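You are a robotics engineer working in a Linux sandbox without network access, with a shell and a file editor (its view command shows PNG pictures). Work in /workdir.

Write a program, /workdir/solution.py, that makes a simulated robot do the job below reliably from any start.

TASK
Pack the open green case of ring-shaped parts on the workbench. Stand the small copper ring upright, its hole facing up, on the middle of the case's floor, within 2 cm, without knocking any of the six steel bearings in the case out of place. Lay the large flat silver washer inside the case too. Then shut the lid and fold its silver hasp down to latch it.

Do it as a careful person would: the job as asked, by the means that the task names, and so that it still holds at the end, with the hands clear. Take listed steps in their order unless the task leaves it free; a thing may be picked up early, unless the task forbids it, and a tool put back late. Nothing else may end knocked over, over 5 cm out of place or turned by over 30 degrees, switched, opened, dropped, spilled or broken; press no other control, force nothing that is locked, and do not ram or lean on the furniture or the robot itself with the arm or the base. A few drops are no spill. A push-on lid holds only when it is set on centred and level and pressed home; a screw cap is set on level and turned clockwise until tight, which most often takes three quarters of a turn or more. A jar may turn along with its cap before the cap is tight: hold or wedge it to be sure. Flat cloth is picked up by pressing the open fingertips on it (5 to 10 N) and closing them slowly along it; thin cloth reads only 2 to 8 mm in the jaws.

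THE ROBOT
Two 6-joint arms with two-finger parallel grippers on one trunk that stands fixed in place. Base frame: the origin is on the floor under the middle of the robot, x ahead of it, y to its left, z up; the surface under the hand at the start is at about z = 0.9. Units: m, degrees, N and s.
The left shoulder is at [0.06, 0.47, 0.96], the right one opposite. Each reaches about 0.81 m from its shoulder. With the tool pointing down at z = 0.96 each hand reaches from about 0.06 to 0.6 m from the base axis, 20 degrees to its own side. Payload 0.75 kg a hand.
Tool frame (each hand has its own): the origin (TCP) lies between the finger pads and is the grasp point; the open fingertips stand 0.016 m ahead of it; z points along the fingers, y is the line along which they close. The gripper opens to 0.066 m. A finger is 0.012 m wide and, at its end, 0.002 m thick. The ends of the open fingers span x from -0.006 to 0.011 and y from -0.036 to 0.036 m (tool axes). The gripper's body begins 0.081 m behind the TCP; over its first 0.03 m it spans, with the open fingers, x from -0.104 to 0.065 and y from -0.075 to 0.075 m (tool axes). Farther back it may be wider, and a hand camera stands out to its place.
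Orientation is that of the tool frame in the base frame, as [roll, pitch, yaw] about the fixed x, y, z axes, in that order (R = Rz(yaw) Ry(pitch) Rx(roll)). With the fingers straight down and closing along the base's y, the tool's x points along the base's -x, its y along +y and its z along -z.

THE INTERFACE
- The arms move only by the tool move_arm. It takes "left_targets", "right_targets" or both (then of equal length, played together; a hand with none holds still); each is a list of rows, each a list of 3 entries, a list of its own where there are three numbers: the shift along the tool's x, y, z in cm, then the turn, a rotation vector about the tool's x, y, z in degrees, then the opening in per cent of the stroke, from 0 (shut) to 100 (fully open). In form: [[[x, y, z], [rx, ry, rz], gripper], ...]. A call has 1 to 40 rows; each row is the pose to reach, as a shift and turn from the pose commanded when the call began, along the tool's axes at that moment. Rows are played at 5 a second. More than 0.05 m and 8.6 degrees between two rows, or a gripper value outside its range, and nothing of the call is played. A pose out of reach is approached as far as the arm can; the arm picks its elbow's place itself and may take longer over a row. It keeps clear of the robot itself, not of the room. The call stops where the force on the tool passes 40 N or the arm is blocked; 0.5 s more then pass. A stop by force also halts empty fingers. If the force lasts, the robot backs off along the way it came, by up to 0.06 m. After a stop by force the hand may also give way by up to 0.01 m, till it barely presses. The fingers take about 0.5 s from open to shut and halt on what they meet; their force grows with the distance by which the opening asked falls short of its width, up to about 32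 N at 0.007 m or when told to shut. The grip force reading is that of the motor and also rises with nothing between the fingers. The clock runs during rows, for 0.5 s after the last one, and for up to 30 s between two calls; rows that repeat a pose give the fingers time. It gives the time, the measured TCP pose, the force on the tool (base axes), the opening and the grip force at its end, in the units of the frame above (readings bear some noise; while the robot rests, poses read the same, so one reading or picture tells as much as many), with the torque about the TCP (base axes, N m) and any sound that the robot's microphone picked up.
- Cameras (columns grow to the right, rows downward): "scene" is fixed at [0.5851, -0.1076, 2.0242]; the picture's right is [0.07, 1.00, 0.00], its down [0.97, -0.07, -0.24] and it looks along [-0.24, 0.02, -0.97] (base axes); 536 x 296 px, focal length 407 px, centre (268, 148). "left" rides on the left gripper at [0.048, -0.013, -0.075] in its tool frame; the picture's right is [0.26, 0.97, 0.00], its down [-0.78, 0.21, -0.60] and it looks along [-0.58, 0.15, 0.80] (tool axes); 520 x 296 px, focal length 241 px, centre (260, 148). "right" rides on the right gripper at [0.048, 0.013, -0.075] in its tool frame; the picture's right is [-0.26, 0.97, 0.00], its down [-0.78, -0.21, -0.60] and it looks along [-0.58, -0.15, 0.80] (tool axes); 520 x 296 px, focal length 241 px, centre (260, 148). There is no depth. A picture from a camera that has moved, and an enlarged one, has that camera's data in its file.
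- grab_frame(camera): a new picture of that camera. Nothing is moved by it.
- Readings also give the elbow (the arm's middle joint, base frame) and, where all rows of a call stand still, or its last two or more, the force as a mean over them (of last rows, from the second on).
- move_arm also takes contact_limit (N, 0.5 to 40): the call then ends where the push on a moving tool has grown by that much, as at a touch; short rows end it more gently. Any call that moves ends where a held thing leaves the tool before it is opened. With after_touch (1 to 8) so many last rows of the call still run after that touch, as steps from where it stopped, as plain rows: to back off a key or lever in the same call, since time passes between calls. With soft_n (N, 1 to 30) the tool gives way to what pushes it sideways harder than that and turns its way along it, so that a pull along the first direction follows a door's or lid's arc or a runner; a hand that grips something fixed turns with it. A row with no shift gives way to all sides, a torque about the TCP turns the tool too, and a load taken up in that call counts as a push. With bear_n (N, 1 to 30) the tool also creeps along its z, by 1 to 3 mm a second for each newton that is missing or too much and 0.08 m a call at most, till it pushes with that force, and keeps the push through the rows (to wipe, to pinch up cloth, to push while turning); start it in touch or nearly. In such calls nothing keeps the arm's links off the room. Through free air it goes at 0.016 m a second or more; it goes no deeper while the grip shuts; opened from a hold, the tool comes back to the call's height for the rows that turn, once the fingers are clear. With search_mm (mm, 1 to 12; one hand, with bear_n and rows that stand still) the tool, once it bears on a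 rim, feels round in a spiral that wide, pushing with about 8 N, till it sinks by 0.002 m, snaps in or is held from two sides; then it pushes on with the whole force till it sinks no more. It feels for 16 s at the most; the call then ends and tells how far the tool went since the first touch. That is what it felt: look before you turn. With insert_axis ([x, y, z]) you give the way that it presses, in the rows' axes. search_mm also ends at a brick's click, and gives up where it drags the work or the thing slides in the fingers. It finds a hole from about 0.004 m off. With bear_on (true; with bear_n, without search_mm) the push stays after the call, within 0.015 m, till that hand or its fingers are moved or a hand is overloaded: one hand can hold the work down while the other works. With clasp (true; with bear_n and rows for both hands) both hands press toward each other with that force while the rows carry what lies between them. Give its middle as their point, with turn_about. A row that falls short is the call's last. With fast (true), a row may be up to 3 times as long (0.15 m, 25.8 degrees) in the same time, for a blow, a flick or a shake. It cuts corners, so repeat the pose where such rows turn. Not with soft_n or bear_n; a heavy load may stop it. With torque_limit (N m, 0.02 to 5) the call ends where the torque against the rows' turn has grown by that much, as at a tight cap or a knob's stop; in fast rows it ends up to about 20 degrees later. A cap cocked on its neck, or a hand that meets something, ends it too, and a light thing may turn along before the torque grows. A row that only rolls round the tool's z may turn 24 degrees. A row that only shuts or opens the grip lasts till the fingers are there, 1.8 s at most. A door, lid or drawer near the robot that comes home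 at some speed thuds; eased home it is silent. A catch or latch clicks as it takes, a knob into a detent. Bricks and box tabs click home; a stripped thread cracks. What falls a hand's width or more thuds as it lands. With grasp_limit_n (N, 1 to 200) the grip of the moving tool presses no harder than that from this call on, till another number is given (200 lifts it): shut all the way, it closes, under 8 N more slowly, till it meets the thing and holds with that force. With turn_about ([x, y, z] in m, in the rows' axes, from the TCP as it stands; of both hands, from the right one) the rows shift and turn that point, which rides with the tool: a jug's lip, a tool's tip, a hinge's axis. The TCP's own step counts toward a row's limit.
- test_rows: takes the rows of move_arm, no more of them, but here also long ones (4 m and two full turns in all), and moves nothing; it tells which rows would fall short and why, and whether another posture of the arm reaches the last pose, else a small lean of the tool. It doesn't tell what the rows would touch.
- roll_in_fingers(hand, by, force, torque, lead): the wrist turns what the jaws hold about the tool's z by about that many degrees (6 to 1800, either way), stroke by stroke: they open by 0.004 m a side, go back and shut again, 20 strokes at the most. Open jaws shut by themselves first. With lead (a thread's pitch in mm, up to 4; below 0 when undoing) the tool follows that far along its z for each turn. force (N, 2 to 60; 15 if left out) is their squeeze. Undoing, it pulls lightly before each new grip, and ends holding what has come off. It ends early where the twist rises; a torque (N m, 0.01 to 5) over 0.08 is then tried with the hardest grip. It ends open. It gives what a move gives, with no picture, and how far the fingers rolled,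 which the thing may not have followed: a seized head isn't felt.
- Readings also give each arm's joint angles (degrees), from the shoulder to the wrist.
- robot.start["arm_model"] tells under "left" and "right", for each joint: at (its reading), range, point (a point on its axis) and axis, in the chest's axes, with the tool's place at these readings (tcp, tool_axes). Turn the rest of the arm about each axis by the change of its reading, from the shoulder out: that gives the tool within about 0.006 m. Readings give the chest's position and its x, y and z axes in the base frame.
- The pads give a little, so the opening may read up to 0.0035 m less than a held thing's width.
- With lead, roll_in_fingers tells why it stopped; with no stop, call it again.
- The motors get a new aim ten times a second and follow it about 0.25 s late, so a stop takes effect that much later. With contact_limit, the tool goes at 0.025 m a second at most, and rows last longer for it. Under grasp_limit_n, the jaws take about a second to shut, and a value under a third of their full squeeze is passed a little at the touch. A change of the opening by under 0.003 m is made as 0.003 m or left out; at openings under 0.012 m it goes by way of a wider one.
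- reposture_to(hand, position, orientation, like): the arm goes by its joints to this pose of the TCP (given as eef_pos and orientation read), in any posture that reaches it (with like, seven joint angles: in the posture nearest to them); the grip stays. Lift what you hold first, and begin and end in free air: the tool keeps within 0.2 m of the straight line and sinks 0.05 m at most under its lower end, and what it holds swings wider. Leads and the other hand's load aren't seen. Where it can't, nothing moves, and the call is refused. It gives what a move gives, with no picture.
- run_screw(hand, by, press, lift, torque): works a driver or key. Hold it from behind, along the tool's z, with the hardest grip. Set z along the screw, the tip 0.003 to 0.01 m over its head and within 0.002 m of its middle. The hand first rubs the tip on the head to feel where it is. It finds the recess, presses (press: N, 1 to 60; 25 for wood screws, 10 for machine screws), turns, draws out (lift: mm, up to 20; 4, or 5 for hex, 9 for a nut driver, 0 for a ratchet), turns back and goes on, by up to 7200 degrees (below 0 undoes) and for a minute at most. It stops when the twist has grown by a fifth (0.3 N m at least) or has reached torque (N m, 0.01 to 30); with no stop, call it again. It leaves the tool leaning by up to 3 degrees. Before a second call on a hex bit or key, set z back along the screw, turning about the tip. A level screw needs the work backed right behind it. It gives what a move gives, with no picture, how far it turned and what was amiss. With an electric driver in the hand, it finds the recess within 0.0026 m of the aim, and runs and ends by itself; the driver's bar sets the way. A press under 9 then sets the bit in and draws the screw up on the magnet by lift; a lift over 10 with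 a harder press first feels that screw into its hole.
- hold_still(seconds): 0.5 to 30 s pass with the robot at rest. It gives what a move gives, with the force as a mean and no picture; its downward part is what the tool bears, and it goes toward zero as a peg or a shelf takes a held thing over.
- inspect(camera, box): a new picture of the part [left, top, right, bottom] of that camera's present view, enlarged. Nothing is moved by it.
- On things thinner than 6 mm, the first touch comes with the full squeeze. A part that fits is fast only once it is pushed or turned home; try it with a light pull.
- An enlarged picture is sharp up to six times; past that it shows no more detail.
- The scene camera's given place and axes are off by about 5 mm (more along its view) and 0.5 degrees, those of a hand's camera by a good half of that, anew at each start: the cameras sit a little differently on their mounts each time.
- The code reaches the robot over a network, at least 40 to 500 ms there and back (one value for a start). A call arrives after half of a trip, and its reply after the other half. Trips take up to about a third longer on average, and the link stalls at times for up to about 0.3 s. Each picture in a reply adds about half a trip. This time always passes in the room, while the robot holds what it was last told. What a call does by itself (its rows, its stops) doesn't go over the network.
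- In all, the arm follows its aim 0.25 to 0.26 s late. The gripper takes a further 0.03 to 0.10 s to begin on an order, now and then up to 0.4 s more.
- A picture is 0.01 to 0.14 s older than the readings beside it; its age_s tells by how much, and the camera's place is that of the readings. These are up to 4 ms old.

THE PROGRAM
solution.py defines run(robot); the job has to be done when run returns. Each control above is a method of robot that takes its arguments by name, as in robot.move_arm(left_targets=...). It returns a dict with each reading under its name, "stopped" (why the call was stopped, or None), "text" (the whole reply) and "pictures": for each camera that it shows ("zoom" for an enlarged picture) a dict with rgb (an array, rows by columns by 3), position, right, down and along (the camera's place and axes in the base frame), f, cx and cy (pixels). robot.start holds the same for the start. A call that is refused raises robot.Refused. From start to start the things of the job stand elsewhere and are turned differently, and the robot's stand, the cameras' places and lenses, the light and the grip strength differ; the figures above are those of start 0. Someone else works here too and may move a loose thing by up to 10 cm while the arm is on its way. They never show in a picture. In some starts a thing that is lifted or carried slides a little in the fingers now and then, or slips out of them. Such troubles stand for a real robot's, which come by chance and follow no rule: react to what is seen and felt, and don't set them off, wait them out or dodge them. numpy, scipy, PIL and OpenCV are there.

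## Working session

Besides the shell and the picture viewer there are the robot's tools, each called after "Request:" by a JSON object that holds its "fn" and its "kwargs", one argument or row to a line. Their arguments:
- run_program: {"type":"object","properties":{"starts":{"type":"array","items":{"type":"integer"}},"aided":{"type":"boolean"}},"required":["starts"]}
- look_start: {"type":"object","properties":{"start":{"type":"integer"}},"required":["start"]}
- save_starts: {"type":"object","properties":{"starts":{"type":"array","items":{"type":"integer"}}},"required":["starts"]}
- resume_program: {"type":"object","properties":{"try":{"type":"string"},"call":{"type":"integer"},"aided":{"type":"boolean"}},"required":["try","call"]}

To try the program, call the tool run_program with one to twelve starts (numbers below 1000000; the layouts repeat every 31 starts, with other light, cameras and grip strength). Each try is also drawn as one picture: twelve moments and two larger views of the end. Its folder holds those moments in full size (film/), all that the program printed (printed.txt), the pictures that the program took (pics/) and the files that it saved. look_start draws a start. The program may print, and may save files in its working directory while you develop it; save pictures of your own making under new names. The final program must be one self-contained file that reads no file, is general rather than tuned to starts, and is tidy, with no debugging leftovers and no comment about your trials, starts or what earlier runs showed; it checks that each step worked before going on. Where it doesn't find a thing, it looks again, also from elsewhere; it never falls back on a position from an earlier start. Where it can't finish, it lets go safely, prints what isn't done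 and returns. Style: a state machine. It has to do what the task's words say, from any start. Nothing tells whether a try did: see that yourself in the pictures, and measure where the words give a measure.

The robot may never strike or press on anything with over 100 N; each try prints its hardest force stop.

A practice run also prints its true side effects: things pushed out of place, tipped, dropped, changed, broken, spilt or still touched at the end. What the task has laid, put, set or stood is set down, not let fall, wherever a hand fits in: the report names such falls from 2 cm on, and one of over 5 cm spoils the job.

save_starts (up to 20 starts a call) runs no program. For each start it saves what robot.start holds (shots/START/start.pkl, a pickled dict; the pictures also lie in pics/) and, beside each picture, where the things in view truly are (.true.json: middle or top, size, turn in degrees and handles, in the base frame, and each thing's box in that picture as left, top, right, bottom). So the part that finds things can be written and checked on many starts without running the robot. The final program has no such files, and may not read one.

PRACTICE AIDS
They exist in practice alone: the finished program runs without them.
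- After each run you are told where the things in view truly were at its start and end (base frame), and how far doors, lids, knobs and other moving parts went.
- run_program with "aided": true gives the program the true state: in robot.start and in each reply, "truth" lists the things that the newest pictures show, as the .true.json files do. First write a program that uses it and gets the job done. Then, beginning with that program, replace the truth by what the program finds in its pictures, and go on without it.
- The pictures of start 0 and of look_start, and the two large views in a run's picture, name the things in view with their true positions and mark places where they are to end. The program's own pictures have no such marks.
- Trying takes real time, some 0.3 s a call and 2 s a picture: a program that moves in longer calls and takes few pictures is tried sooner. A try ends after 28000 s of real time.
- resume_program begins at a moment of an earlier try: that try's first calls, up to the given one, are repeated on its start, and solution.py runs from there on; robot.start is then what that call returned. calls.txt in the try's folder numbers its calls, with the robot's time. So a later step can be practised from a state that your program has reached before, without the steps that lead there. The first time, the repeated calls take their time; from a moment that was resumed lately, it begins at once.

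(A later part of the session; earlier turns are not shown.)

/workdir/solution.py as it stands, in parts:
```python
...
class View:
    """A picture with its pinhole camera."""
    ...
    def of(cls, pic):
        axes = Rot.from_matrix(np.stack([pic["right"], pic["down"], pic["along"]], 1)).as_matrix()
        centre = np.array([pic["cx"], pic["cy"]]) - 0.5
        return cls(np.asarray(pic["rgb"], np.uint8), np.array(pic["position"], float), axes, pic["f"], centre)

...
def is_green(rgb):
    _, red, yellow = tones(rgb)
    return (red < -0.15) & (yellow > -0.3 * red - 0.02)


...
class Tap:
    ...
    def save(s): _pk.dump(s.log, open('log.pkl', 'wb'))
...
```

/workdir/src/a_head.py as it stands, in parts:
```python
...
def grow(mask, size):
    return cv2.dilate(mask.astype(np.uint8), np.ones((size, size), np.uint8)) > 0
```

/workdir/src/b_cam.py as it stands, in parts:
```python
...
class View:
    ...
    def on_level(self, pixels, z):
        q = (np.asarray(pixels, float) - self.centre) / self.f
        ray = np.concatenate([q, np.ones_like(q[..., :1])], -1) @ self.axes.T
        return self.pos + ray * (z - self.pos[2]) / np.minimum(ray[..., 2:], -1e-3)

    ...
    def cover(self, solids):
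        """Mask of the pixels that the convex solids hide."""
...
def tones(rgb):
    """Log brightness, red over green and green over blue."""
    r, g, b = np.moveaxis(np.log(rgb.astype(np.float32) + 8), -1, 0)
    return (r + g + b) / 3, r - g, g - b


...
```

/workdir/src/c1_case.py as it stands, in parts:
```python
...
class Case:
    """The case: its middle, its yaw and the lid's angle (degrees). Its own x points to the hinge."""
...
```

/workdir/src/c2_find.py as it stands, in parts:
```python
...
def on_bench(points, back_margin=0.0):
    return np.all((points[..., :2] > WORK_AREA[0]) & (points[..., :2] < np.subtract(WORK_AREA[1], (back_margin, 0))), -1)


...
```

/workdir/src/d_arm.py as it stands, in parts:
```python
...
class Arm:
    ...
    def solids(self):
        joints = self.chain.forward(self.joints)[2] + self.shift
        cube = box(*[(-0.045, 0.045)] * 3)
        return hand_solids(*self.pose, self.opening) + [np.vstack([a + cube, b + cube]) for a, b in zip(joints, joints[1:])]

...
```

Request:
{"fn": "run_program", "kwargs": {
  "starts": [11,10,13,14,17,18,2,4],
  "aided": true
}}

```text
start 11: the program ran to its end; ended at 206 s after 113 calls; force stops 0; side effects: none; picture: runs/018_start11/film.png
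truly, at the start (base frame, m): copper ferrule middle [0.525, -0.255, 0.908], turned -145.0 degrees; bearing case top [0.45, -0.05, 0.905], turned -90.0 degrees; ball bearing middle [0.41, -0.05, 0.908], turned -87.0 degrees; ball bearing middle [0.485, -0.05, 0.908], turned -95.0 degrees; fender washer middle [0.422, 0.319, 0.901], turned 62.0 degrees; bearing case lid middle [0.57, -0.051, 1.027], turned to 110.0 degrees (shut 0.0, open 110.0); bearing case hasp middle [0.606, -0.05, 1.125], turned to 80.0 degrees (shut 0.0, open 80.0); brass knob middle [0.4, -0.38, 0.913], turned 0.0 degrees; started nail middle [0.62, -0.45, 0.975], slid to 0.0 (shut 0.0, open 0.025); bar clamp middle [0.6, 0.659, 0.912], turned 0.0 degrees; moisture meter middle [0.569, 0.368, 0.913], turned 100.0 degrees; moisture meter switch middle [0.577, 0.321, 0.93], slid to -0.0 (shut 0.0, open 0.012); bar clamp jaw middle [0.555, 0.656, 0.912], slid to -0.0 (shut 0.0, open 0.16); shelf beam middle [0.62, -0.37, 0.93], turned 90.0 degrees; bar clamp pad middle [0.547, 0.69, 0.912], slid to 0.0 (shut 0.0, open 0.024); ball bearing middle [0.41, -0.13, 0.908], turned -95.0 degrees
truly, at the end (base frame, m): bearing case lid middle [0.455, -0.047, 0.954], turned to -0.0 degrees (shut 0.0, open 110.0); bearing case hasp middle [0.367, -0.047, 0.94], turned to -0.0 degrees (shut 0.0, open 80.0); brass knob middle [0.4, -0.38, 0.913], turned 0.0 degrees; bar clamp middle [0.6, 0.659, 0.912], turned 0.0 degrees
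truly, parts that move: bearing case lid turns from 0 (shut) to 110 (open) degrees: 110 at the start, -0 to 110 on the way, -0 at the end; bearing case hasp turns from 0 (shut) to 80 (open) degrees: 80 at the start, -0 to 80 on the way, -0 at the end; started nail slides from 0 (shut) to 25 (open) mm: 0 at the start, 0 to 0 on the way, 0 at the end; moisture meter switch slides from 0 (shut) to 12 (open) mm: -0 at the start, -0 to -0 on the way, -0 at the end; bar clamp jaw slides from 0 (shut) to 160 (open) mm: -0 at the start, -0 to -0 on the way, -0 at the end; bar clamp pad slides from 0 (shut) to 24 (open) mm: 0 at the start, 0 to 0 on the way, 0 at the end; cordless driver chuck turns from 0 (shut) to 360 (open) degrees: -0 at the start, -0 to -0 on the way, -0 at the end; centre top bench drawer slides from 0 (shut) to 380 (open) mm: 0 at the start, 0 to 0 on the way, 0 at the end
Done: the ring and the washer are in the case, the lid is shut and the hasp is latched.

start 10: the program ran to its end; ended at 213 s after 130 calls; force stops 0; side effects: none; picture: runs/018_start10/film.png
truly, at the start (base frame, m): copper ferrule middle [0.401, -0.229, 0.908], turned -95.0 degrees; bearing case top [0.45, 0.05, 0.905], turned -90.0 degrees; ball bearing middle [0.41, 0.05, 0.908], turned -87.0 degrees; ball bearing middle [0.485, 0.05, 0.908], turned -95.0 degrees; fender washer middle [0.333, 0.269, 0.901], turned 172.0 degrees; bearing case lid middle [0.57, 0.049, 1.027], turned to 110.0 degrees (shut 0.0, open 110.0); bearing case hasp middle [0.606, 0.05, 1.125], turned to 80.0 degrees (shut 0.0, open 80.0); brass knob middle [0.4, -0.28, 0.913], turned 0.0 degrees; moisture meter switch middle [0.577, 0.421, 0.93], slid to -0.0 (shut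 0.0, open 0.012); moisture meter middle [0.569, 0.468, 0.913], turned 100.0 degrees; started nail middle [0.62, -0.35, 0.975], slid to 0.0 (shut 0.0, open 0.025); walnut serving board middle [0.63, -0.56, 0.91], turned 90.0 degrees; bar clamp middle [0.6, 0.759, 0.912], turned 0.0 degrees; ball bearing middle [0.41, 0.13, 0.908], turned -93.0 degrees; shelf beam middle [0.62, -0.27, 0.93], turned 90.0 degrees; cordless driver direction switch middle [0.691, 0.269, 1.07], slid to 0.0 (shut 0.0, open 0.008)
truly, at the end (base frame, m): bearing case lid middle [0.468, 0.051, 0.954], turned to -0.0 degrees (shut 0.0, open 110.0); bearing case hasp middle [0.381, 0.06, 0.94], turned to -0.0 degrees (shut 0.0, open 80.0); brass knob middle [0.4, -0.28, 0.913], turned 0.0 degrees
truly, parts that move: bearing case lid turns from 0 (shut) to 110 (open) degrees: 110 at the start, -0 to 110 on the way, -0 at the end; bearing case hasp turns from 0 (shut) to 80 (open) degrees: 80 at the start, -0 to 80 on the way, -0 at the end; moisture meter switch slides from 0 (shut) to 12 (open) mm: -0 at the start, -0 to -0 on the way, -0 at the end; started nail slides from 0 (shut) to 25 (open) mm: 0 at the start, 0 to 0 on the way, 0 at the end; cordless driver direction switch slides from 0 (shut) to 8 (open) mm: 0 at the start, 0 to 0 on the way, 0 at the end; old nail slides from 0 (shut) to 25 (open) mm: 16 at the start, 16 to 16 on the way, 16 at the end; centre top bench drawer slides from 0 (shut) to 380 (open) mm: 0 at the start, 0 to 0 on the way, 0 at the end; cordless driver chuck turns from 0 (shut) to 360 (open) degrees: -0 at the start, -0 to -0 on the way, -0 at the end
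Done: the ring and the washer are in the case, the lid is shut and the hasp is latched.

start 13: the program ran to its end; ended at 182 s after 113 calls; force stops 0; side effects: none; picture: runs/018_start13/film.png
truly, at the start (base frame, m): copper ferrule middle [0.349, -0.275, 0.908], turned 7.0 degrees; bearing case top [0.45, 0.05, 0.905], turned -90.0 degrees; ball bearing middle [0.41, 0.05, 0.908], turned -87.0 degrees; ball bearing middle [0.485, 0.05, 0.908], turned -95.0 degrees; fender washer middle [0.485, 0.322, 0.901], turned 90.0 degrees; bearing case lid middle [0.57, 0.049, 1.027], turned to 110.0 degrees (shut 0.0, open 110.0); bearing case hasp middle [0.606, 0.05, 1.125], turned to 80.0 degrees (shut 0.0, open 80.0); brass knob middle [0.4, -0.28, 0.913], turned 0.0 degrees; moisture meter switch middle [0.577, 0.421, 0.93], slid to -0.0 (shut 0.0, open 0.012); moisture meter middle [0.569, 0.468, 0.913], turned 100.0 degrees; started nail middle [0.62, -0.35, 0.975], slid to 0.0 (shut 0.0, open 0.025); cordless driver chuck middle [0.63, 0.276, 1.094], turned to -0.0 degrees (shut 0.0, open 360.0); walnut serving board middle [0.63, -0.56, 0.91], turned 90.0 degrees; south top bench drawer middle [0.479, -0.435, 0.77], slid to -0.0 (shut 0.0, open 0.38); bar clamp middle [0.6, 0.759, 0.912], turned 0.0 degrees; ball bearing middle [0.41, 0.13, 0.908], turned -93.0 degrees
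truly, at the end (base frame, m): bearing case lid middle [0.467, 0.052, 0.954], turned to -0.0 degrees (shut 0.0, open 110.0); bearing case hasp middle [0.379, 0.059, 0.94], turned to -0.0 degrees (shut 0.0, open 80.0); brass knob middle [0.4, -0.28, 0.913], turned 0.0 degrees; moisture meter switch middle [0.577, 0.421, 0.93], slid to -0.0 (shut 0.0, open 0.012); moisture meter middle [0.569, 0.468, 0.913], turned 100.0 degrees
truly, parts that move: bearing case lid turns from 0 (shut) to 110 (open) degrees: 110 at the start, -0 to 110 on the way, -0 at the end; bearing case hasp turns from 0 (shut) to 80 (open) degrees: 80 at the start, -0 to 80 on the way, -0 at the end; moisture meter switch slides from 0 (shut) to 12 (open) mm: -0 at the start, -0 to -0 on the way, -0 at the end; started nail slides from 0 (shut) to 25 (open) mm: 0 at the start, 0 to 0 on the way, 0 at the end; cordless driver chuck turns from 0 (shut) to 360 (open) degrees: -0 at the start, -0 to -0 on the way, -0 at the end; south top bench drawer slides from 0 (shut) to 380 (open) mm: -0 at the start, -0 to -0 on the way, -0 at the end; centre top bench drawer slides from 0 (shut) to 380 (open) mm: 0 at the start, 0 to 0 on the way, 0 at the end; south middle bench drawer slides from 0 (shut) to 380 (open) mm: 0 at the start, 0 to 0 on the way, 0 at the end
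Done: the ring and the washer are in the case, the lid is shut and the hasp is latched.

start 14: the program ran to its end; ended at 270 s after 183 calls; force stops 0; side effects: none; picture: runs/018_start14/film.png
truly, at the start (base frame, m): bearing case top [0.45, 0.05, 0.905], turned -90.0 degrees; ball bearing middle [0.41, 0.05, 0.908], turned -87.0 degrees; ball bearing middle [0.485, 0.05, 0.908], turned -95.0 degrees; fender washer middle [0.349, 0.347, 0.901], turned 177.0 degrees; bearing case lid middle [0.57, 0.049, 1.027], turned to 110.0 degrees (shut 0.0, open 110.0); bearing case hasp middle [0.606, 0.05, 1.125], turned to 80.0 degrees (shut 0.0, open 80.0); brass knob middle [0.4, -0.28, 0.913], turned 0.0 degrees; moisture meter switch middle [0.577, 0.421, 0.93], slid to -0.0 (shut 0.0, open 0.012); moisture meter middle [0.569, 0.468, 0.913], turned 100.0 degrees; started nail middle [0.62, -0.35, 0.975], slid to 0.0 (shut 0.0, open 0.025); cordless driver chuck middle [0.63, 0.276, 1.094], turned to -0.0 degrees (shut 0.0, open 360.0); walnut serving board middle [0.63, -0.56, 0.91], turned 90.0 degrees; bar clamp middle [0.6, 0.759, 0.912], turned 0.0 degrees; ball bearing middle [0.41, 0.13, 0.908], turned -93.0 degrees; shelf beam middle [0.62, -0.27, 0.93], turned 90.0 degrees
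truly, at the end (base frame, m): bearing case lid middle [0.452, 0.047, 0.954], turned to -0.0 degrees (shut 0.0, open 110.0); bearing case hasp middle [0.347, 0.048, 0.955], turned to 79.7 degrees (shut 0.0, open 80.0); brass knob middle [0.4, -0.28, 0.913], turned 0.0 degrees; moisture meter middle [0.569, 0.468, 0.913], turned 100.0 degrees; moisture meter switch middle [0.577, 0.421, 0.93], slid to -0.0 (shut 0.0, open 0.012)
truly, parts that move: bearing case lid turns from 0 (shut) to 110 (open) degrees: 110 at the start, -0 to 110 on the way, -0 at the end; bearing case hasp turns from 0 (shut) to 80 (open) degrees: 80 at the start, 79.7 to 80 on the way, 79.7 at the end; moisture meter switch slides from 0 (shut) to 12 (open) mm: -0 at the start, -0 to -0 on the way, -0 at the end; started nail slides from 0 (shut) to 25 (open) mm: 0 at the start, 0 to 0 on the way, 0 at the end; cordless driver chuck turns from 0 (shut) to 360 (open) degrees: -0 at the start, -0 to -0 on the way, -0 at the end; centre top bench drawer slides from 0 (shut) to 380 (open) mm: 0 at the start, 0 to 0 on the way, 0 at the end; old nail slides from 0 (shut) to 25 (open) mm: 16 at the start, 16 to 16 on the way, 16 at the end; cordless driver trigger slides from 0 (shut) to 8 (open) mm: -0 at the start, -0 to -0 on the way, -0 at the end
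1 of the bearings are no longer seen in their places.
Not done (it did not work in several tries): latch the hasp

start 17: the program ran to its end; ended at 193 s after 93 calls; force stops 0; side effects: none; picture: runs/018_start17/film.png
truly, at the start (base frame, m): bearing case top [0.45, -0.05, 0.905], turned -90.0 degrees; ball bearing middle [0.41, -0.05, 0.908], turned -87.0 degrees; ball bearing middle [0.485, -0.05, 0.908], turned -95.0 degrees; fender washer middle [0.496, 0.253, 0.901], turned 20.0 degrees; bearing case lid middle [0.57, -0.051, 1.027], turned to 110.0 degrees (shut 0.0, open 110.0); bearing case hasp middle [0.606, -0.05, 1.125], turned to 80.0 degrees (shut 0.0, open 80.0); brass knob middle [0.4, -0.38, 0.913], turned 0.0 degrees; started nail middle [0.62, -0.45, 0.975], slid to 0.0 (shut 0.0, open 0.025); bar clamp middle [0.6, 0.659, 0.912], turned 0.0 degrees; moisture meter middle [0.569, 0.368, 0.913], turned 100.0 degrees; moisture meter switch middle [0.577, 0.321, 0.93], slid to -0.0 (shut 0.0, open 0.012); bar clamp jaw middle [0.555, 0.656, 0.912], slid to -0.0 (shut 0.0, open 0.16); shelf beam middle [0.62, -0.37, 0.93], turned 90.0 degrees; bar clamp pad middle [0.547, 0.69, 0.912], slid to 0.0 (shut 0.0, open 0.024); ball bearing middle [0.41, -0.13, 0.908], turned -95.0 degrees; cordless driver chuck middle [0.63, 0.176, 1.094], turned to -0.0 degrees (shut 0.0, open 360.0)
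truly, at the end (base frame, m): bearing case lid middle [0.454, -0.047, 0.954], turned to -0.0 degrees (shut 0.0, open 110.0); bearing case hasp middle [0.366, -0.047, 0.94], turned to -0.0 degrees (shut 0.0, open 80.0); brass knob middle [0.4, -0.38, 0.913], turned 0.0 degrees
truly, parts that move: bearing case lid turns from 0 (shut) to 110 (open) degrees: 110 at the start, -0 to 110 on the way, -0 at the end; bearing case hasp turns from 0 (shut) to 80 (open) degrees: 80 at the start, -0 to 80 on the way, -0 at the end; started nail slides from 0 (shut) to 25 (open) mm: 0 at the start, 0 to 0 on the way, 0 at the end; moisture meter switch slides from 0 (shut) to 12 (open) mm: -0 at the start, -0 to -0 on the way, -0 at the end; bar clamp jaw slides from 0 (shut) to 160 (open) mm: -0 at the start, -0 to -0 on the way, -0 at the end; bar clamp pad slides from 0 (shut) to 24 (open) mm: 0 at the start, 0 to 0 on the way, 0 at the end; cordless driver chuck turns from 0 (shut) to 360 (open) degrees: -0 at the start, -0 to -0 on the way, -0 at the end; old nail slides from 0 (shut) to 25 (open) mm: 16 at the start, 16 to 16 on the way, 16 at the end
Done: the ring and the washer are in the case, the lid is shut and the hasp is latched.

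start 18: the program ran to its end; ended at 247 s after 136 calls; force stops 0; side effects: none; picture: runs/018_start18/film.png
truly, at the start (base frame, m): bearing case top [0.45, 0.1, 0.905], turned -90.0 degrees; ball bearing middle [0.41, 0.1, 0.908], turned -87.0 degrees; ball bearing middle [0.485, 0.1, 0.908], turned -95.0 degrees; fender washer middle [0.539, 0.393, 0.901], turned 54.0 degrees; bearing case lid middle [0.57, 0.099, 1.027], turned to 110.0 degrees (shut 0.0, open 110.0); bearing case hasp middle [0.606, 0.1, 1.125], turned to 80.0 degrees (shut 0.0, open 80.0); moisture meter switch middle [0.577, 0.471, 0.93], slid to -0.0 (shut 0.0, open 0.012); brass knob middle [0.4, -0.23, 0.913], turned 0.0 degrees; cordless driver chuck middle [0.63, 0.326, 1.094], turned to -0.0 degrees (shut 0.0, open 360.0); moisture meter middle [0.569, 0.518, 0.913], turned 100.0 degrees; ball bearing middle [0.41, 0.18, 0.908], turned -93.0 degrees; walnut serving board middle [0.63, -0.51, 0.91], turned 90.0 degrees; ball bearing middle [0.485, 0.18, 0.908], turned -95.0 degrees; cordless driver trigger middle [0.684, 0.316, 1.051], slid to -0.0 (shut 0.0, open 0.008); cordless driver direction switch middle [0.691, 0.319, 1.07], slid to 0.0 (shut 0.0, open 0.008); north top bench drawer middle [0.479, 0.595, 0.77], slid to 0.0 (shut 0.0, open 0.38)
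truly, at the end (base frame, m): bearing case lid middle [0.467, 0.102, 0.954], turned to -0.0 degrees (shut 0.0, open 110.0); bearing case hasp middle [0.379, 0.113, 0.94], turned to -0.0 degrees (shut 0.0, open 80.0); brass knob middle [0.4, -0.23, 0.913], turned 0.0 degrees; moisture meter switch middle [0.577, 0.471, 0.93], slid to -0.0 (shut 0.0, open 0.012); moisture meter middle [0.569, 0.518, 0.913], turned 100.0 degrees
truly, parts that move: bearing case lid turns from 0 (shut) to 110 (open) degrees: 110 at the start, -0 to 110 on the way, -0 at the end; bearing case hasp turns from 0 (shut) to 80 (open) degrees: 80 at the start, -0 to 80 on the way, -0 at the end; moisture meter switch slides from 0 (shut) to 12 (open) mm: -0 at the start, -0 to -0 on the way, -0 at the end; cordless driver chuck turns from 0 (shut) to 360 (open) degrees: -0 at the start, -0 to -0 on the way, -0 at the end; cordless driver trigger slides from 0 (shut) to 8 (open) mm: -0 at the start, -0 to -0 on the way, -0 at the end; cordless driver direction switch slides from 0 (shut) to 8 (open) mm: 0 at the start, 0 to 0 on the way, 0 at the end; north top bench drawer slides from 0 (shut) to 380 (open) mm: 0 at the start, 0 to 0 on the way, 0 at the end; started nail slides from 0 (shut) to 25 (open) mm: 0 at the start, 0 to 0 on the way, 0 at the end
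Done: the ring and the washer are in the case, the lid is shut and the hasp is latched.

start 2: the program ran to its end; ended at 234 s after 116 calls; force stops 0; side effects: none; picture: runs/018_start2/film.png
truly, at the start (base frame, m): copper ferrule middle [0.413, -0.134, 0.908], turned 14.0 degrees; bearing case top [0.45, 0.05, 0.905], turned -90.0 degrees; ball bearing middle [0.41, 0.05, 0.908], turned -87.0 degrees; ball bearing middle [0.485, 0.05, 0.908], turned -95.0 degrees; fender washer middle [0.515, 0.219, 0.901], turned 140.0 degrees; bearing case lid middle [0.57, 0.049, 1.027], turned to 110.0 degrees (shut 0.0, open 110.0); bearing case hasp middle [0.606, 0.05, 1.125], turned to 80.0 degrees (shut 0.0, open 80.0); brass knob middle [0.4, -0.28, 0.913], turned 0.0 degrees; moisture meter switch middle [0.577, 0.421, 0.93], slid to -0.0 (shut 0.0, open 0.012); moisture meter middle [0.569, 0.468, 0.913], turned 100.0 degrees; started nail middle [0.62, -0.35, 0.975], slid to 0.0 (shut 0.0, open 0.025); cordless driver chuck middle [0.63, 0.276, 1.094], turned to -0.0 degrees (shut 0.0, open 360.0); walnut serving board middle [0.63, -0.56, 0.91], turned 90.0 degrees; ball bearing middle [0.41, 0.13, 0.908], turned -93.0 degrees; bar clamp middle [0.6, 0.759, 0.912], turned 0.0 degrees; north top bench drawer middle [0.479, 0.545, 0.77], slid to 0.0 (shut 0.0, open 0.38)
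truly, at the end (base frame, m): bearing case lid middle [0.449, 0.046, 0.954], turned to -0.0 degrees (shut 0.0, open 110.0); bearing case hasp middle [0.362, 0.062, 0.94], turned to -0.0 degrees (shut 0.0, open 80.0); brass knob middle [0.4, -0.28, 0.913], turned 0.0 degrees; moisture meter switch middle [0.577, 0.421, 0.93], slid to -0.0 (shut 0.0, open 0.012); moisture meter middle [0.569, 0.468, 0.913], turned 100.0 degrees
truly, parts that move: bearing case lid turns from 0 (shut) to 110 (open) degrees: 110 at the start, -0 to 110 on the way, -0 at the end; bearing case hasp turns from 0 (shut) to 80 (open) degrees: 80 at the start, -0 to 80 on the way, -0 at the end; moisture meter switch slides from 0 (shut) to 12 (open) mm: -0 at the start, -0 to -0 on the way, -0 at the end; started nail slides from 0 (shut) to 25 (open) mm: 0 at the start, 0 to 0 on the way, 0 at the end; cordless driver chuck turns from 0 (shut) to 360 (open) degrees: -0 at the start, -0 to -0 on the way, -0 at the end; north top bench drawer slides from 0 (shut) to 380 (open) mm: 0 at the start, 0 to 0 on the way, 0 at the end; centre top bench drawer slides from 0 (shut) to 380 (open) mm: 0 at the start, 0 to 0 on the way, 0 at the end; battery pack release lever turns from 0 (shut) to 45 (open) degrees: -0 at the start, -0 to -0 on the way, -0 at the end
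Done: the ring and the washer are in the case, the lid is shut and the hasp is latched.

start 4: the program ran to its end; ended at 257 s after 133 calls; force stops 0; side effects: none; picture: runs/018_start4/film.png
truly, at the start (base frame, m): bearing case top [0.45, 0.15, 0.905], turned -90.0 degrees; ball bearing middle [0.41, 0.15, 0.908], turned -87.0 degrees; ball bearing middle [0.485, 0.15, 0.908], turned -95.0 degrees; fender washer middle [0.339, 0.331, 0.901], turned 44.0 degrees; bearing case lid middle [0.57, 0.149, 1.027], turned to 110.0 degrees (shut 0.0, open 110.0); bearing case hasp middle [0.606, 0.15, 1.125], turned to 80.0 degrees (shut 0.0, open 80.0); cordless driver chuck middle [0.63, 0.376, 1.094], turned to -0.0 degrees (shut 0.0, open 360.0); moisture meter switch middle [0.577, 0.521, 0.93], slid to -0.0 (shut 0.0, open 0.012); ball bearing middle [0.41, 0.23, 0.908], turned -93.0 degrees; moisture meter middle [0.569, 0.568, 0.913], turned 100.0 degrees; ball bearing middle [0.485, 0.23, 0.908], turned -95.0 degrees; brass knob middle [0.4, -0.18, 0.913], turned 0.0 degrees; cordless driver trigger middle [0.684, 0.366, 1.051], slid to -0.0 (shut 0.0, open 0.008); walnut serving board middle [0.63, -0.46, 0.91], turned 90.0 degrees; bearing case middle [0.45, 0.15, 0.924], turned -90.0 degrees; cordless driver middle [0.72, 0.36, 1.035], turned 170.0 degrees
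truly, at the end (base frame, m): bearing case lid middle [0.469, 0.146, 0.954], turned to -0.0 degrees (shut 0.0, open 110.0); bearing case hasp middle [0.382, 0.158, 0.94], turned to -0.0 degrees (shut 0.0, open 80.0); brass knob middle [0.4, -0.18, 0.913], turned 0.0 degrees; moisture meter switch middle [0.577, 0.521, 0.93], slid to -0.0 (shut 0.0, open 0.012); cordless driver chuck middle [0.63, 0.376, 1.094], turned to -0.0 degrees (shut 0.0, open 360.0); moisture meter middle [0.569, 0.568, 0.913], turned 100.0 degrees
truly, parts that move: bearing case lid turns from 0 (shut) to 110 (open) degrees: 110 at the start, -0 to 110 on the way, -0 at the end; bearing case hasp turns from 0 (shut) to 80 (open) degrees: 80 at the start, -0 to 80 on the way, -0 at the end; cordless driver chuck turns from 0 (shut) to 360 (open) degrees: -0 at the start, -0 to -0 on the way, -0 at the end; moisture meter switch slides from 0 (shut) to 12 (open) mm: -0 at the start, -0 to -0 on the way, -0 at the end; cordless driver trigger slides from 0 (shut) to 8 (open) mm: -0 at the start, -0 to -0 on the way, -0 at the end; north top bench drawer slides from 0 (shut) to 380 (open) mm: 0 at the start, 0 to 0 on the way, 0 at the end; old nail slides from 0 (shut) to 25 (open) mm: 16 at the start, 16 to 16 on the way, 16 at the end; started nail slides from 0 (shut) to 25 (open) mm: 0 at the start, 0 to 0 on the way, 0 at the end
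Done: the ring and the washer are in the case, the lid is shut and the hasp is latched.
```

```bash
cd /workdir && python sm.py 018; grep -n -A400 'place_washer shut_lid' runs/018_start14/trace.txt | cut -c1-190 | head -120
```

```text
018_start10 t213 n131 plans 3 slip 1 miss 0 stops 0 nolook 1 lid 1 latch 2 (([ 5., -3.]), 913, 0) (([-1., 36.]), 906, 180) bear 1 case [19.  2.] | ok
018_start11 t206 n114 plans 3 slip 0 miss 1 stops 0 nolook 0 lid 1 latch 1 (([4., 2.]), 913, 0) (([-3., 47.]), 906, 0) bear 1 case [6. 3.] | ok
018_start13 t182 n114 plans 2 slip 0 miss 0 stops 0 nolook 0 lid 1 latch 2 (([3., 1.]), 913, 0) (([-2., 47.]), 906, 0) bear 1 case [18.  2.] | ok
018_start14 t270 n184 plans 3 slip 1 miss 0 stops 0 nolook 4 lid 1 latch 4 (([ 0., -6.]), 913, 0) (([-3., 42.]), 906, 0) bear 1 case [ 3. -2.] | 1 of the bearings are no longer seen in their places.
Not done (it did not work in several tries): latch the hasp
018_start17 t193 n94 plans 2 slip 0 miss 0 stops 0 nolook 0 lid 1 latch 1 (([0., 0.]), 913, 0) (([-2., 50.]), 906, 0) bear 0 case [5. 3.] | ok
018_start18 t247 n137 plans 3 slip 0 miss 0 stops 0 nolook 0 lid 1 latch 2 (([ 2., -1.]), 913, 0) (([ 0., 40.]), 906, 0) bear 1 case [18.  3.] | ok
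018_start2 t234 n117 plans 2 slip 0 miss 0 stops 0 nolook 0 lid 1 latch 2 (([4., 3.]), 913, 0) (([-2., 48.]), 906, 0) bear 1 case [ 0. -4.] | ok
018_start4 t257 n134 plans 3 slip 0 miss 0 stops 0 nolook 1 lid 1 latch 2 (([2., 2.]), 913, 0) (([-1., 51.]), 906, 0) bear 2 case [20. -4.] | ok
156:96 t118 place_washer shut_lid
157-97 t118 find_case Case([449.6  42.6] -0.6 107.7)
158-98 t118 find_bearings [[31, 78], [34, -79], [-43, 78], [-41, -80], [34, 0], [-3, -7]]
159-98 t118 bearings_in_place 5
160-99 t126 move r True to [ 507.9 -172.9 1095.3] err [ 3.   1.8 -4.6] 0.7 F [ 3.6 -0.2  5.1] open 65.6
161-100 t127 move r True to [ 568.2 -143.5 1075.3] err [ 2.9 -0.3 -7. ] 1.1 F [-20.7  -6.5  -0.8] open 65.6
162-101 t127 find_case Case([450.1  42. ] -0.7 107.5)
163-102 t129 move r True to [ 568.2 -143.5 1075.3] err [ 1.8  0.6 -4.6] 0.4 F [12.4  2.9 -3.6] open 65.6
164-103 t131 move r True to [ 581.4  -77.  1071. ] err [ 0.6  0.9 -7.3] 0.4 F [-22.8 -11.2  -1.5] open 65.6
165-   = truth 104 bearing case lid 29
166-   = truth 105 bearing case lid 8
167-105 t142 move r True to [411.4 -77.9 986.7] err [ 0.8  0.7 -2.8] 0.5 F [15.6  8.3 -2.2] open 41.6
168-   = truth 106 bearing case lid 0
169-   ! 106 ['heard: click']
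170-106 t144 move r True to [ 411.6 -127.2  987.9] err [ 0.9  1.6 -1.6] 0.4 F [14.1 10.  -3.6] open 41.6
171-107 t146 move r True to [ 411.3 -157.2 1043.9] err [ 0.3 -1.2 -3.2] 0.5 F [-2.5  0.1 -9. ] open 41.6
172-108 t150 move r True to [ 210.  -470.  1159.9] err [ 1.2  1.6 -5.8] 0.9 F [  0.1   2.4 -10.1] open 41.6
173-108 t150 shut_lid shut_lid
174-109 t150 find_case None
175-110 t150 find_case None
176-111 t153 move l True to [ 300.   399.5 1070. ] err [-2.3  0.4  0.7] 0.4 F [0.9 1.2 6.4] open 66.0
177-112 t153 look left True [ -4.4 -12.7  -6.5] [4.1 0.5 0.1] mount True
178-112 t153 find_case None
179-113 t155 move l True to [ 380.  376. 1070.] err [-1.6 -0.4 -0.1] 0.4 F [-10.9   4.1  -6.6] open 66.0
180-114 t155 look left True [ -4.7 -13.2  -6.6] [4.  0.4 0.1] mount True
181-114 t155 find_case Case([399.2  82.1] -90.3 -0.6)
182-115 t158 move l True to [ 210.   470.  1159.9] err [-0.1 -2.7 -1.6] 0.2 F [  2.4  -2.2 -10. ] open 66.0
183-115 t158 shut_lid latch
184-116 t158 find_case None
185-117 t158 find_case None
186-118 t161 move l True to [ 300.   399.5 1070. ] err [-0.7 -1.6  0.5] 0.6 F [-1.2  1.7  4.4] open 66.0
187-119 t161 look left True [ -4.8 -12.8  -6.4] [4.2 0.6 0.2] mount True
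188-119 t161 find_case None
189-120 t163 move l True to [ 380.  376. 1070.] err [-1.2  1.4 -1.4] 0.3 F [-10.6   4.1  -5.3] open 66.0
190-121 t163 look left True [ -4.7 -13.5  -6.7] [4.  0.4 0.1] mount True
191-121 t163 find_case Case([559.4  81.3] -270.5 0.0)
192-122 t166 move l True to [ 210.   470.  1159.9] err [-1.7 -1.4 -0.9] 0.3 F [ 1.5 -1.2 -8.1] open 66.0
193-123 t172 move r True to [ 610.5   72.5 1036.6] err [-48.3 -33.2 -24.4] 1.0 F [-14.4 -11.1  -0.9] open 0.0
194-124 t172 find_case Case([398.1  -2.9] -89.7 0.0)
195-124 t172 hold_lid False
196-125 t174 move r True to [ 562.2   39.3 1072.2] err [-13.3 -11.9 -15.9] 0.9 F [15.9 13.6 -0.5] open 0.0
197-126 t180 move r True to [ 210.  -470.  1159.9] err [ 1.7  5.2 -3.4] 1.1 F [ -6.4   1.9 -12.5] open 0.0
198-126 t180 latch shut_lid
199-127 t180 find_case None
200-128 t180 find_case None
201-129 t184 move l True to [ 300.   399.5 1070. ] err [-1.8  0.5  0.3] 0.7 F [0.2 1.5 6.9] open 66.0
202-130 t184 look left True [ -4.9 -12.6  -6.3] [4.1 0.5 0.2] mount True
203-130 t184 find_case None
204-131 t186 move l True to [ 380.  376. 1070.] err [-1.3  1.2 -2.7] 0.2 F [-10.1   4.2  -6.2] open 66.0
205-132 t186 look left True [ -4.3 -13.6  -6.4] [4.  0.4 0.1] mount True
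206-132 t186 find_case Case([398.7  81.9] -90.1 2.1)
207-133 t189 move l True to [ 210.   470.  1159.9] err [ 0.6 -0.2 -2.7] 0.3 F [ 2.6 -2.1 -8. ] open 66.0
208-133 t189 shut_lid latch
209-134 t189 find_case None
210-135 t189 find_case None
211-136 t192 move l True to [ 300.   399.5 1070. ] err [ 1.5 -1.   0.5] 0.7 F [0.5 1.8 6.2] open 66.0
212-137 t192 look left True [ -5.  -12.9  -6.5] [4.2 0.5 0.2] mount True
213-137 t192 find_case None
214-138 t194 move l True to [ 380.  376. 1070.] err [-1.5  0.  -0.2] 0.3 F [-8.4  3.2 -4.6] open 66.0
215-139 t194 look left True [ -4.4 -13.7  -6.6] [4.  0.3 0.2] mount True
216-139 t194 find_case Case([521.4  36.6] -360.3 0.0)
217-140 t197 move l True to [ 210.   470.  1159.9] err [ 0.   0.5 -3. ] 0.4 F [ 1.8 -1.5 -8.4] open 66.0
218-141 t201 move r True to [ 518.4  -31.8 1038.2] err [ 1.3  2.9 -8.2] 0.7 F [-23.5 -18.7  -9.6] open 0.0
219-142 t201 find_case Case([447.6  42.3] -179.6 0.0)
220-142 t201 hold_lid False
221-143 t204 move r True to [ 519.8  -28.9 1090. ] err [-9.3 -7.9 -8. ] 0.4 F [27.9 22.5 11.6] open 0.0
222-144 t208 move r True to [ 210.  -470.  1159.9] err [ 2.4  3.3 -4.7] 1.1 F [  0.4   2.2 -11.1] open 0.0
223-144 t208 latch shut_lid
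224-145 t208 find_case Case([435.5  43. ] 0.6 82.8)
225-146 t208 find_bearings []
226-146 t208 bearings_in_place 0
227-146 t208 shut_lid latch
228-147 t208 find_case None
229-148 t208 find_case None
230-149 t212 move l True to [ 300.   399.5 1070. ] err [-3.4  0.2 -1.5] 0.7 F [0.8 1.1 5.6] open 66.0
231-150 t212 look left True [ -4.8 -12.3  -6.3] [4.  0.5 0.1] mount True
232-150 t212 find_case None
233-151 t214 move l True to [ 380.  376. 1070.] err [-3.7 -0.1  0.5] 0.2 F [-9.4  3.3 -4.7] open 66.0
234-152 t214 look left True [ -4.5 -13.   -6.6] [4.  0.4 0.1] mount True
235-152 t214 find_case Case([553.5  81.4] -90.3 0.0)
236-153 t217 move l True to [ 210.   470.  1159.9] err [ 1.8  0.2 -2.8] 0.2 F [ 2.1 -2.3 -8.8] open 66.0
237-154 t222 move r True to [ 488.6   67.9 1033.3] err [ -0.5   1.2 -11.4] 1.0 F [-21.2 -19.8  -5.3] open 0.0
238-155 t222 find_case Case([399.1  -2.6] 90.2 0.0)
239-155 t222 hold_lid False
240-156 t224 move r True to [ 488.    69.2 1081.8] err [  1.    1.1 -10.7] 0.8 F [-24.1 -25.2 -10.7] open 0.0
241-157 t230 move r True to [ 210.  -470.  1159.9] err [ 1.   2.9 -2.8] 1.2 F [ -6.3   2.2 -13.1] open 0.0
242-157 t230 latch shut_lid
243-158 t230 find_case None
244-159 t230 find_case None
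245-160 t233 move l True to [ 300.   399.5 1070. ] err [-0.6 -0.4  1.4] 0.6 F [0.9 1.3 7.1] open 66.0
246-161 t233 look left True [ -4.8 -12.5  -6.5] [4.1 0.5 0.1] mount True
247-161 t233 find_case None
248-162 t236 move l True to [ 380.  376. 1070.] err [-0.2  0.7 -0.3] 0.3 F [-10.    3.7  -5.7] open 66.0
249-163 t236 look left True [ -4.6 -13.2  -6.5] [4.  0.3 0.1] mount True
250-163 t236 find_case Case([399.3  81.8] -90.0 59.7)
251-164 t239 move l True to [ 210.   470.  1159.9] err [-0.2 -2.4  0.5] 0.3 F [ 2.7 -1.7 -8.1] open 66.0
252-165 t239 find_bearings []
253-165 t239 bearings_in_place 0
254-165 t239 shut_lid latch
255-166 t239 find_case None
256-167 t239 find_case None
257-168 t242 move l True to [ 300.   399.5 1070. ] err [-0.7  0.1  0.3] 0.6 F [0.4 1.6 6.6] open 66.0
258-169 t242 look left True [ -4.7 -12.8  -6.4] [4.1 0.6 0.2] mount True
259-169 t242 find_case None
260-170 t244 move l True to [ 380.  376. 1070.] err [-0.4 -0.3 -0. ] 0.2 F [-10.5   5.   -5.6] open 66.0
261-171 t244 look left True [ -4.5 -13.1  -7. ] [4.  0.3 0.1] mount True
262-171 t244 find_case Case([567.5  81.3] -270.2 0.0)
263-172 t247 move l True to [ 210.   470.  1159.9] err [-0.7 -0.1 -3.5] 0.1 F [ 2.1 -1.3 -9.1] open 66.0
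264-173 t253 move r True to [ 618.4   72.9 1036.6] err [-53.1 -36.1 -27. ] 1.3 F [-19.2 -15.9  -3.1] open 0.0
265-174 t253 find_case Case([398.4  -1.9] -90.2 0.0)
266-174 t253 hold_lid False
267-175 t255 move r True to [ 565.3   36.8 1069.6] err [-14.6 -11.5 -12.3] 1.1 F [25.6 23.   7. ] open 0.0
268-176 t261 move r True to [ 210.  -470.  1159.9] err [-0.4  1.3 -4.1] 0.9 F [ -5.5   2.  -12.1] open 0.0
269-176 t261 latch shut_lid
270-177 t261 find_case None
271-178 t261 find_case None
272-179 t264 move l True to [ 300.   399.5 1070. ] err [-2.   0.2  1. ] 0.5 F [-1.   1.9  6.3] open 66.0
273-180 t264 look left True [ -4.7 -12.6  -6.4] [4.1 0.5 0.2] mount True
274-180 t264 find_case None
275-181 t267 move l True to [ 380.  376. 1070.] err [-0.5 -1.6 -1.8] 0.2 F [-9.8  3.9 -5.7] open 66.0
```

View /workdir/runs/018_start14/film.png

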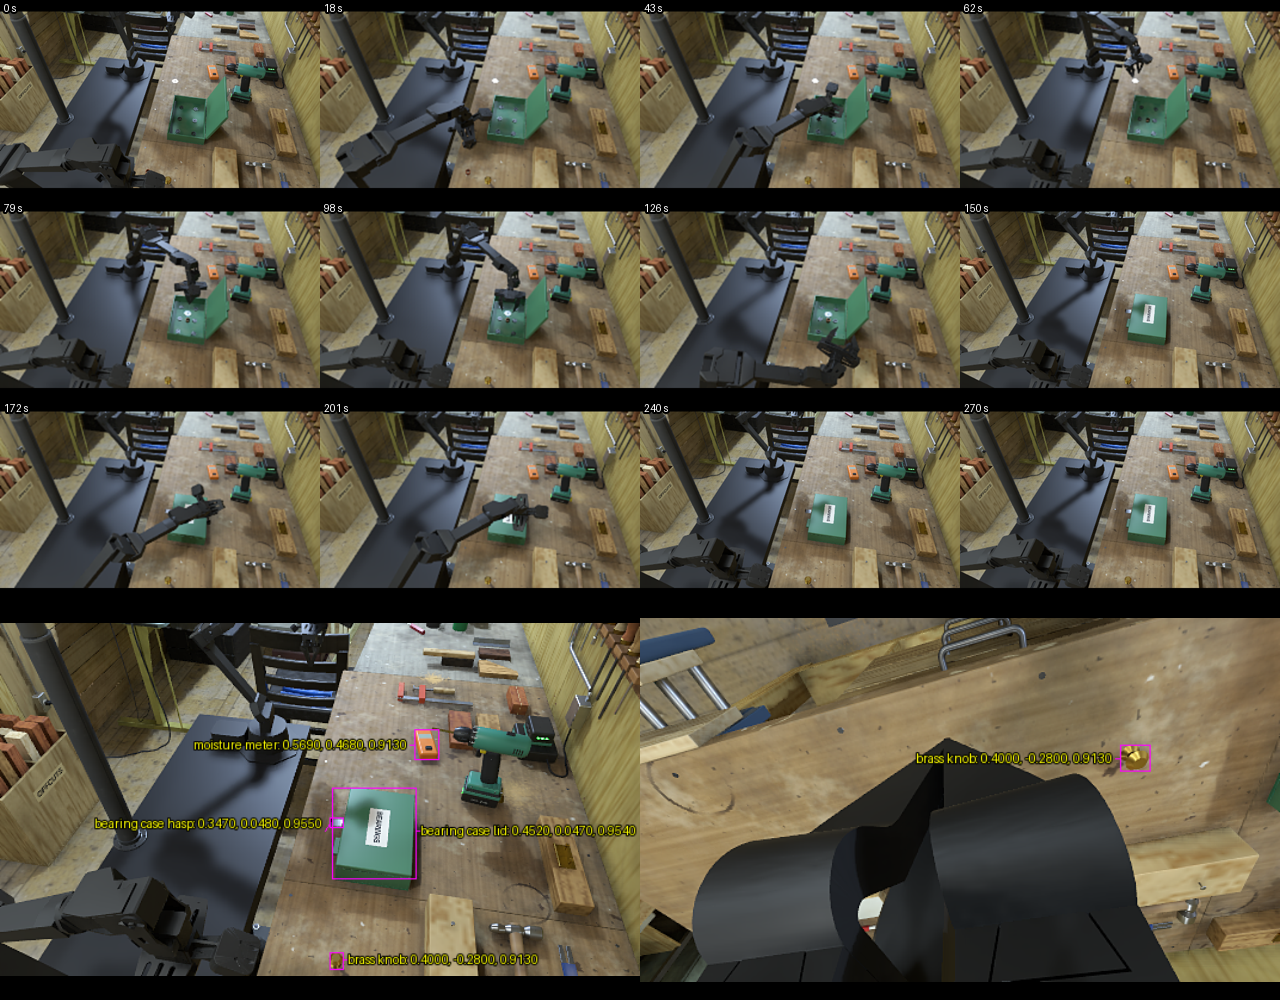

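```bash
cd /workdir && cat ld.py v.py; cat > t_case.py <<'EOF'
import sys,pickle,numpy as np,cv2
exec(open('solution.py').read().split('# ---- development only')[0])
from PIL import Image
run,idx=sys.argv[1],[int(a) for a in sys.argv[2:]]
log=pickle.load(open('runs/%s/log.pkl'%run,'rb'))
out=[]
for i in idx:
    pic=list(log[i][2]['pictures'].values())[0]; v=View.of(pic)
    g=is_green(cv2.GaussianBlur(v.rgb,(0,0),0.7))
    im=v.rgb.copy(); im2=v.rgb.copy(); im2[g]=(im2[g]*0.4+np.array([0,0,255])*0.6)
    out.append(np.hstack([im,im2]))
Image.fromarray(np.vstack(out)).save('my/a.png')
EOF
python t_case.py 018_start14 109 110 141 145 2>&1 | tail -3 || true; python t_case.py 018_start14 109 110 142 145
```

```text
import pickle,glob,json,time,sys
from PIL import Image
for f in sorted(glob.glob('/workdir/src/[a-e]*.py')): exec(compile(open(f).read(),f,'exec'))
np.set_printoptions(precision=1,suppress=True,linewidth=170)
import sys,pickle,numpy as np,cv2
from PIL import Image
# v.py run cols scale idx...   (indices into log.pkl; a:b ranges)
run,cols,sc=sys.argv[1],int(sys.argv[2]),float(sys.argv[3]); log=pickle.load(open(run+'/log.pkl','rb'))
idx=[]
for a in sys.argv[4:]:
    idx+=list(range(*map(int,a.split(':')))) if ':' in a else [int(a)]
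ims=[]
for i in idx:
    if i>=len(log): continue
    for c,p in log[i][2].get('pictures',{}).items():
        b=np.zeros((296,536,3),np.uint8); a=p['rgb']; b[:a.shape[0],:a.shape[1]]=a[:296,:536]
        b=cv2.resize(b,None,fx=sc,fy=sc,interpolation=cv2.INTER_AREA); cv2.putText(b,f'{i} {c}',(5,15),0,0.5,(255,255,0),1); ims.append(b)
while len(ims)%cols: ims.append(np.zeros_like(ims[0]))
Image.fromarray(np.vstack([np.hstack(ims[i:i+cols]) for i in range(0,len(ims),cols)])).save('my/a.png')
    pic=list(log[i][2]['pictures'].values())[0]; v=View.of(pic)
        ~~~~~~~~~~~~~~~~~~~~~~~~~~~~~~~~~~~~^^^
IndexError: list index out of range
```

View /workdir/my/a.png

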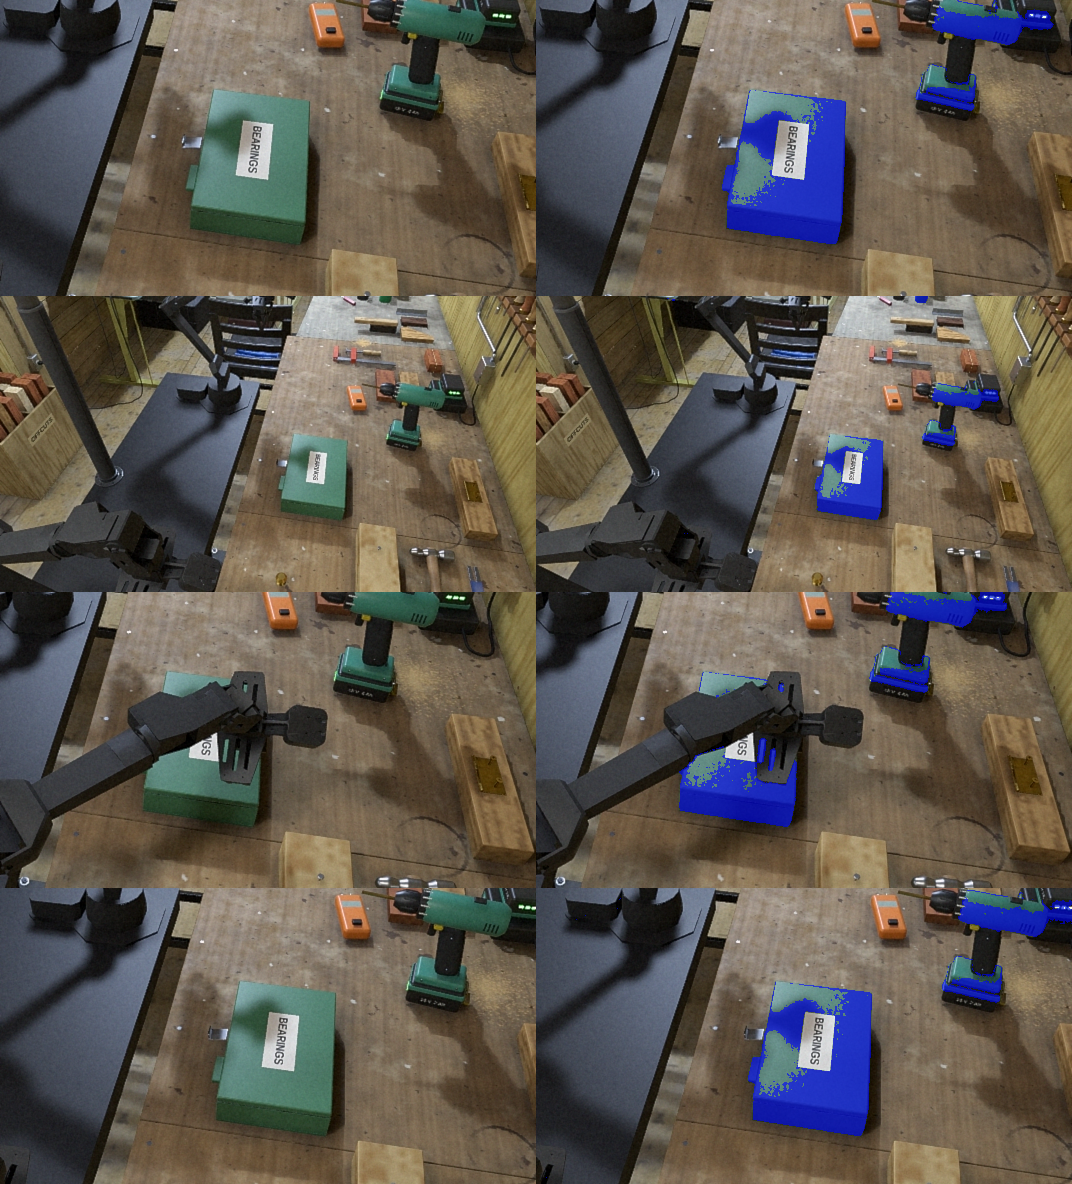

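```bash
cd /workdir && cat > t_col.py <<'EOF'
exec(open('ld.py').read())
np.set_printoptions(precision=2)
import re
for run in sorted(glob.glob('runs/01[568]_*')):
    log=pickle.load(open(run+'/log.pkl','rb')); T=open(run+'/trace.txt').read()
    i=int(re.search(r'(\d+) t\d+ shut_lid shut_lid',T).group(1))+1
    for j,lid in ((None,110),(i,0)):
        if j is None: j=int(re.search(r'(\d+) t\d+ find_bearings',T).group(1))-1
        r=log[j][2]; v=View.of(list(r['pictures'].values())[0])
        m=re.search(r'find_case Case\(\[ *([\d.-]+) +([\d.-]+)\] ([\d.-]+)',T)
        c=Case(float(m.group(1))/1000,float(m.group(2))/1000,float(m.group(3)),lid)
        cov=v.cover(c.solids()); inner=~grow(~cov,9); outer=~grow(cov,15)
        l,red,yel=tones(cv2.GaussianBlur(v.rgb,(0,0),0.7))
        sel=inner&(red<-0.1)
        bench=outer&on_bench(v.on_level(np.stack(np.meshgrid(np.arange(536),np.arange(296)),-1),0.9))
        q=[1,10,50,90,99]
        print(run[5:],lid,'n %.2f'%(sel.sum()/inner.sum()),'red',np.percentile(red[sel],q),'yel',np.percentile(yel[sel],q),'y+.3r',np.percentile((yel+0.3*red)[sel],q),'wood %.2f %.2f'%(np.median(red[bench]),np.median(yel[bench])))
EOF
python t_col.py
```

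```text
015_start0 110 n 0.99 red [-0.73 -0.62 -0.55 -0.4  -0.15] yel [-0.05  0.19  0.25  0.3   0.66] y+.3r [-0.1   0.02  0.08  0.16  0.44] wood 0.06 0.21
015_start0 0 n 0.85 red [-0.57 -0.55 -0.53 -0.47 -0.28] yel [0.12 0.17 0.22 0.25 0.28] y+.3r [0.   0.01 0.06 0.11 0.14] wood 0.07 0.21
015_start2 110 n 0.98 red [-0.63 -0.56 -0.51 -0.35 -0.17] yel [0.1  0.24 0.3  0.34 0.63] y+.3r [0.05 0.09 0.14 0.23 0.46] wood 0.16 0.27
015_start2 0 n 0.85 red [-0.51 -0.5  -0.48 -0.41 -0.18] yel [0.15 0.24 0.27 0.31 0.35] y+.3r [0.08 0.09 0.13 0.18 0.22] wood 0.15 0.26Traceback (most recent call last):
  File "/workdir/t_col.py", line 6, in <module>
    i=int(re.search(r'(\d+) t\d+ shut_lid shut_lid',T).group(1))+1
          ^^^^^^^^^^^^^^^^^^^^^^^^^^^^^^^^^^^^^^^^^^^^^^^^^^
AttributeError: 'NoneType' object has no attribute 'group'
```

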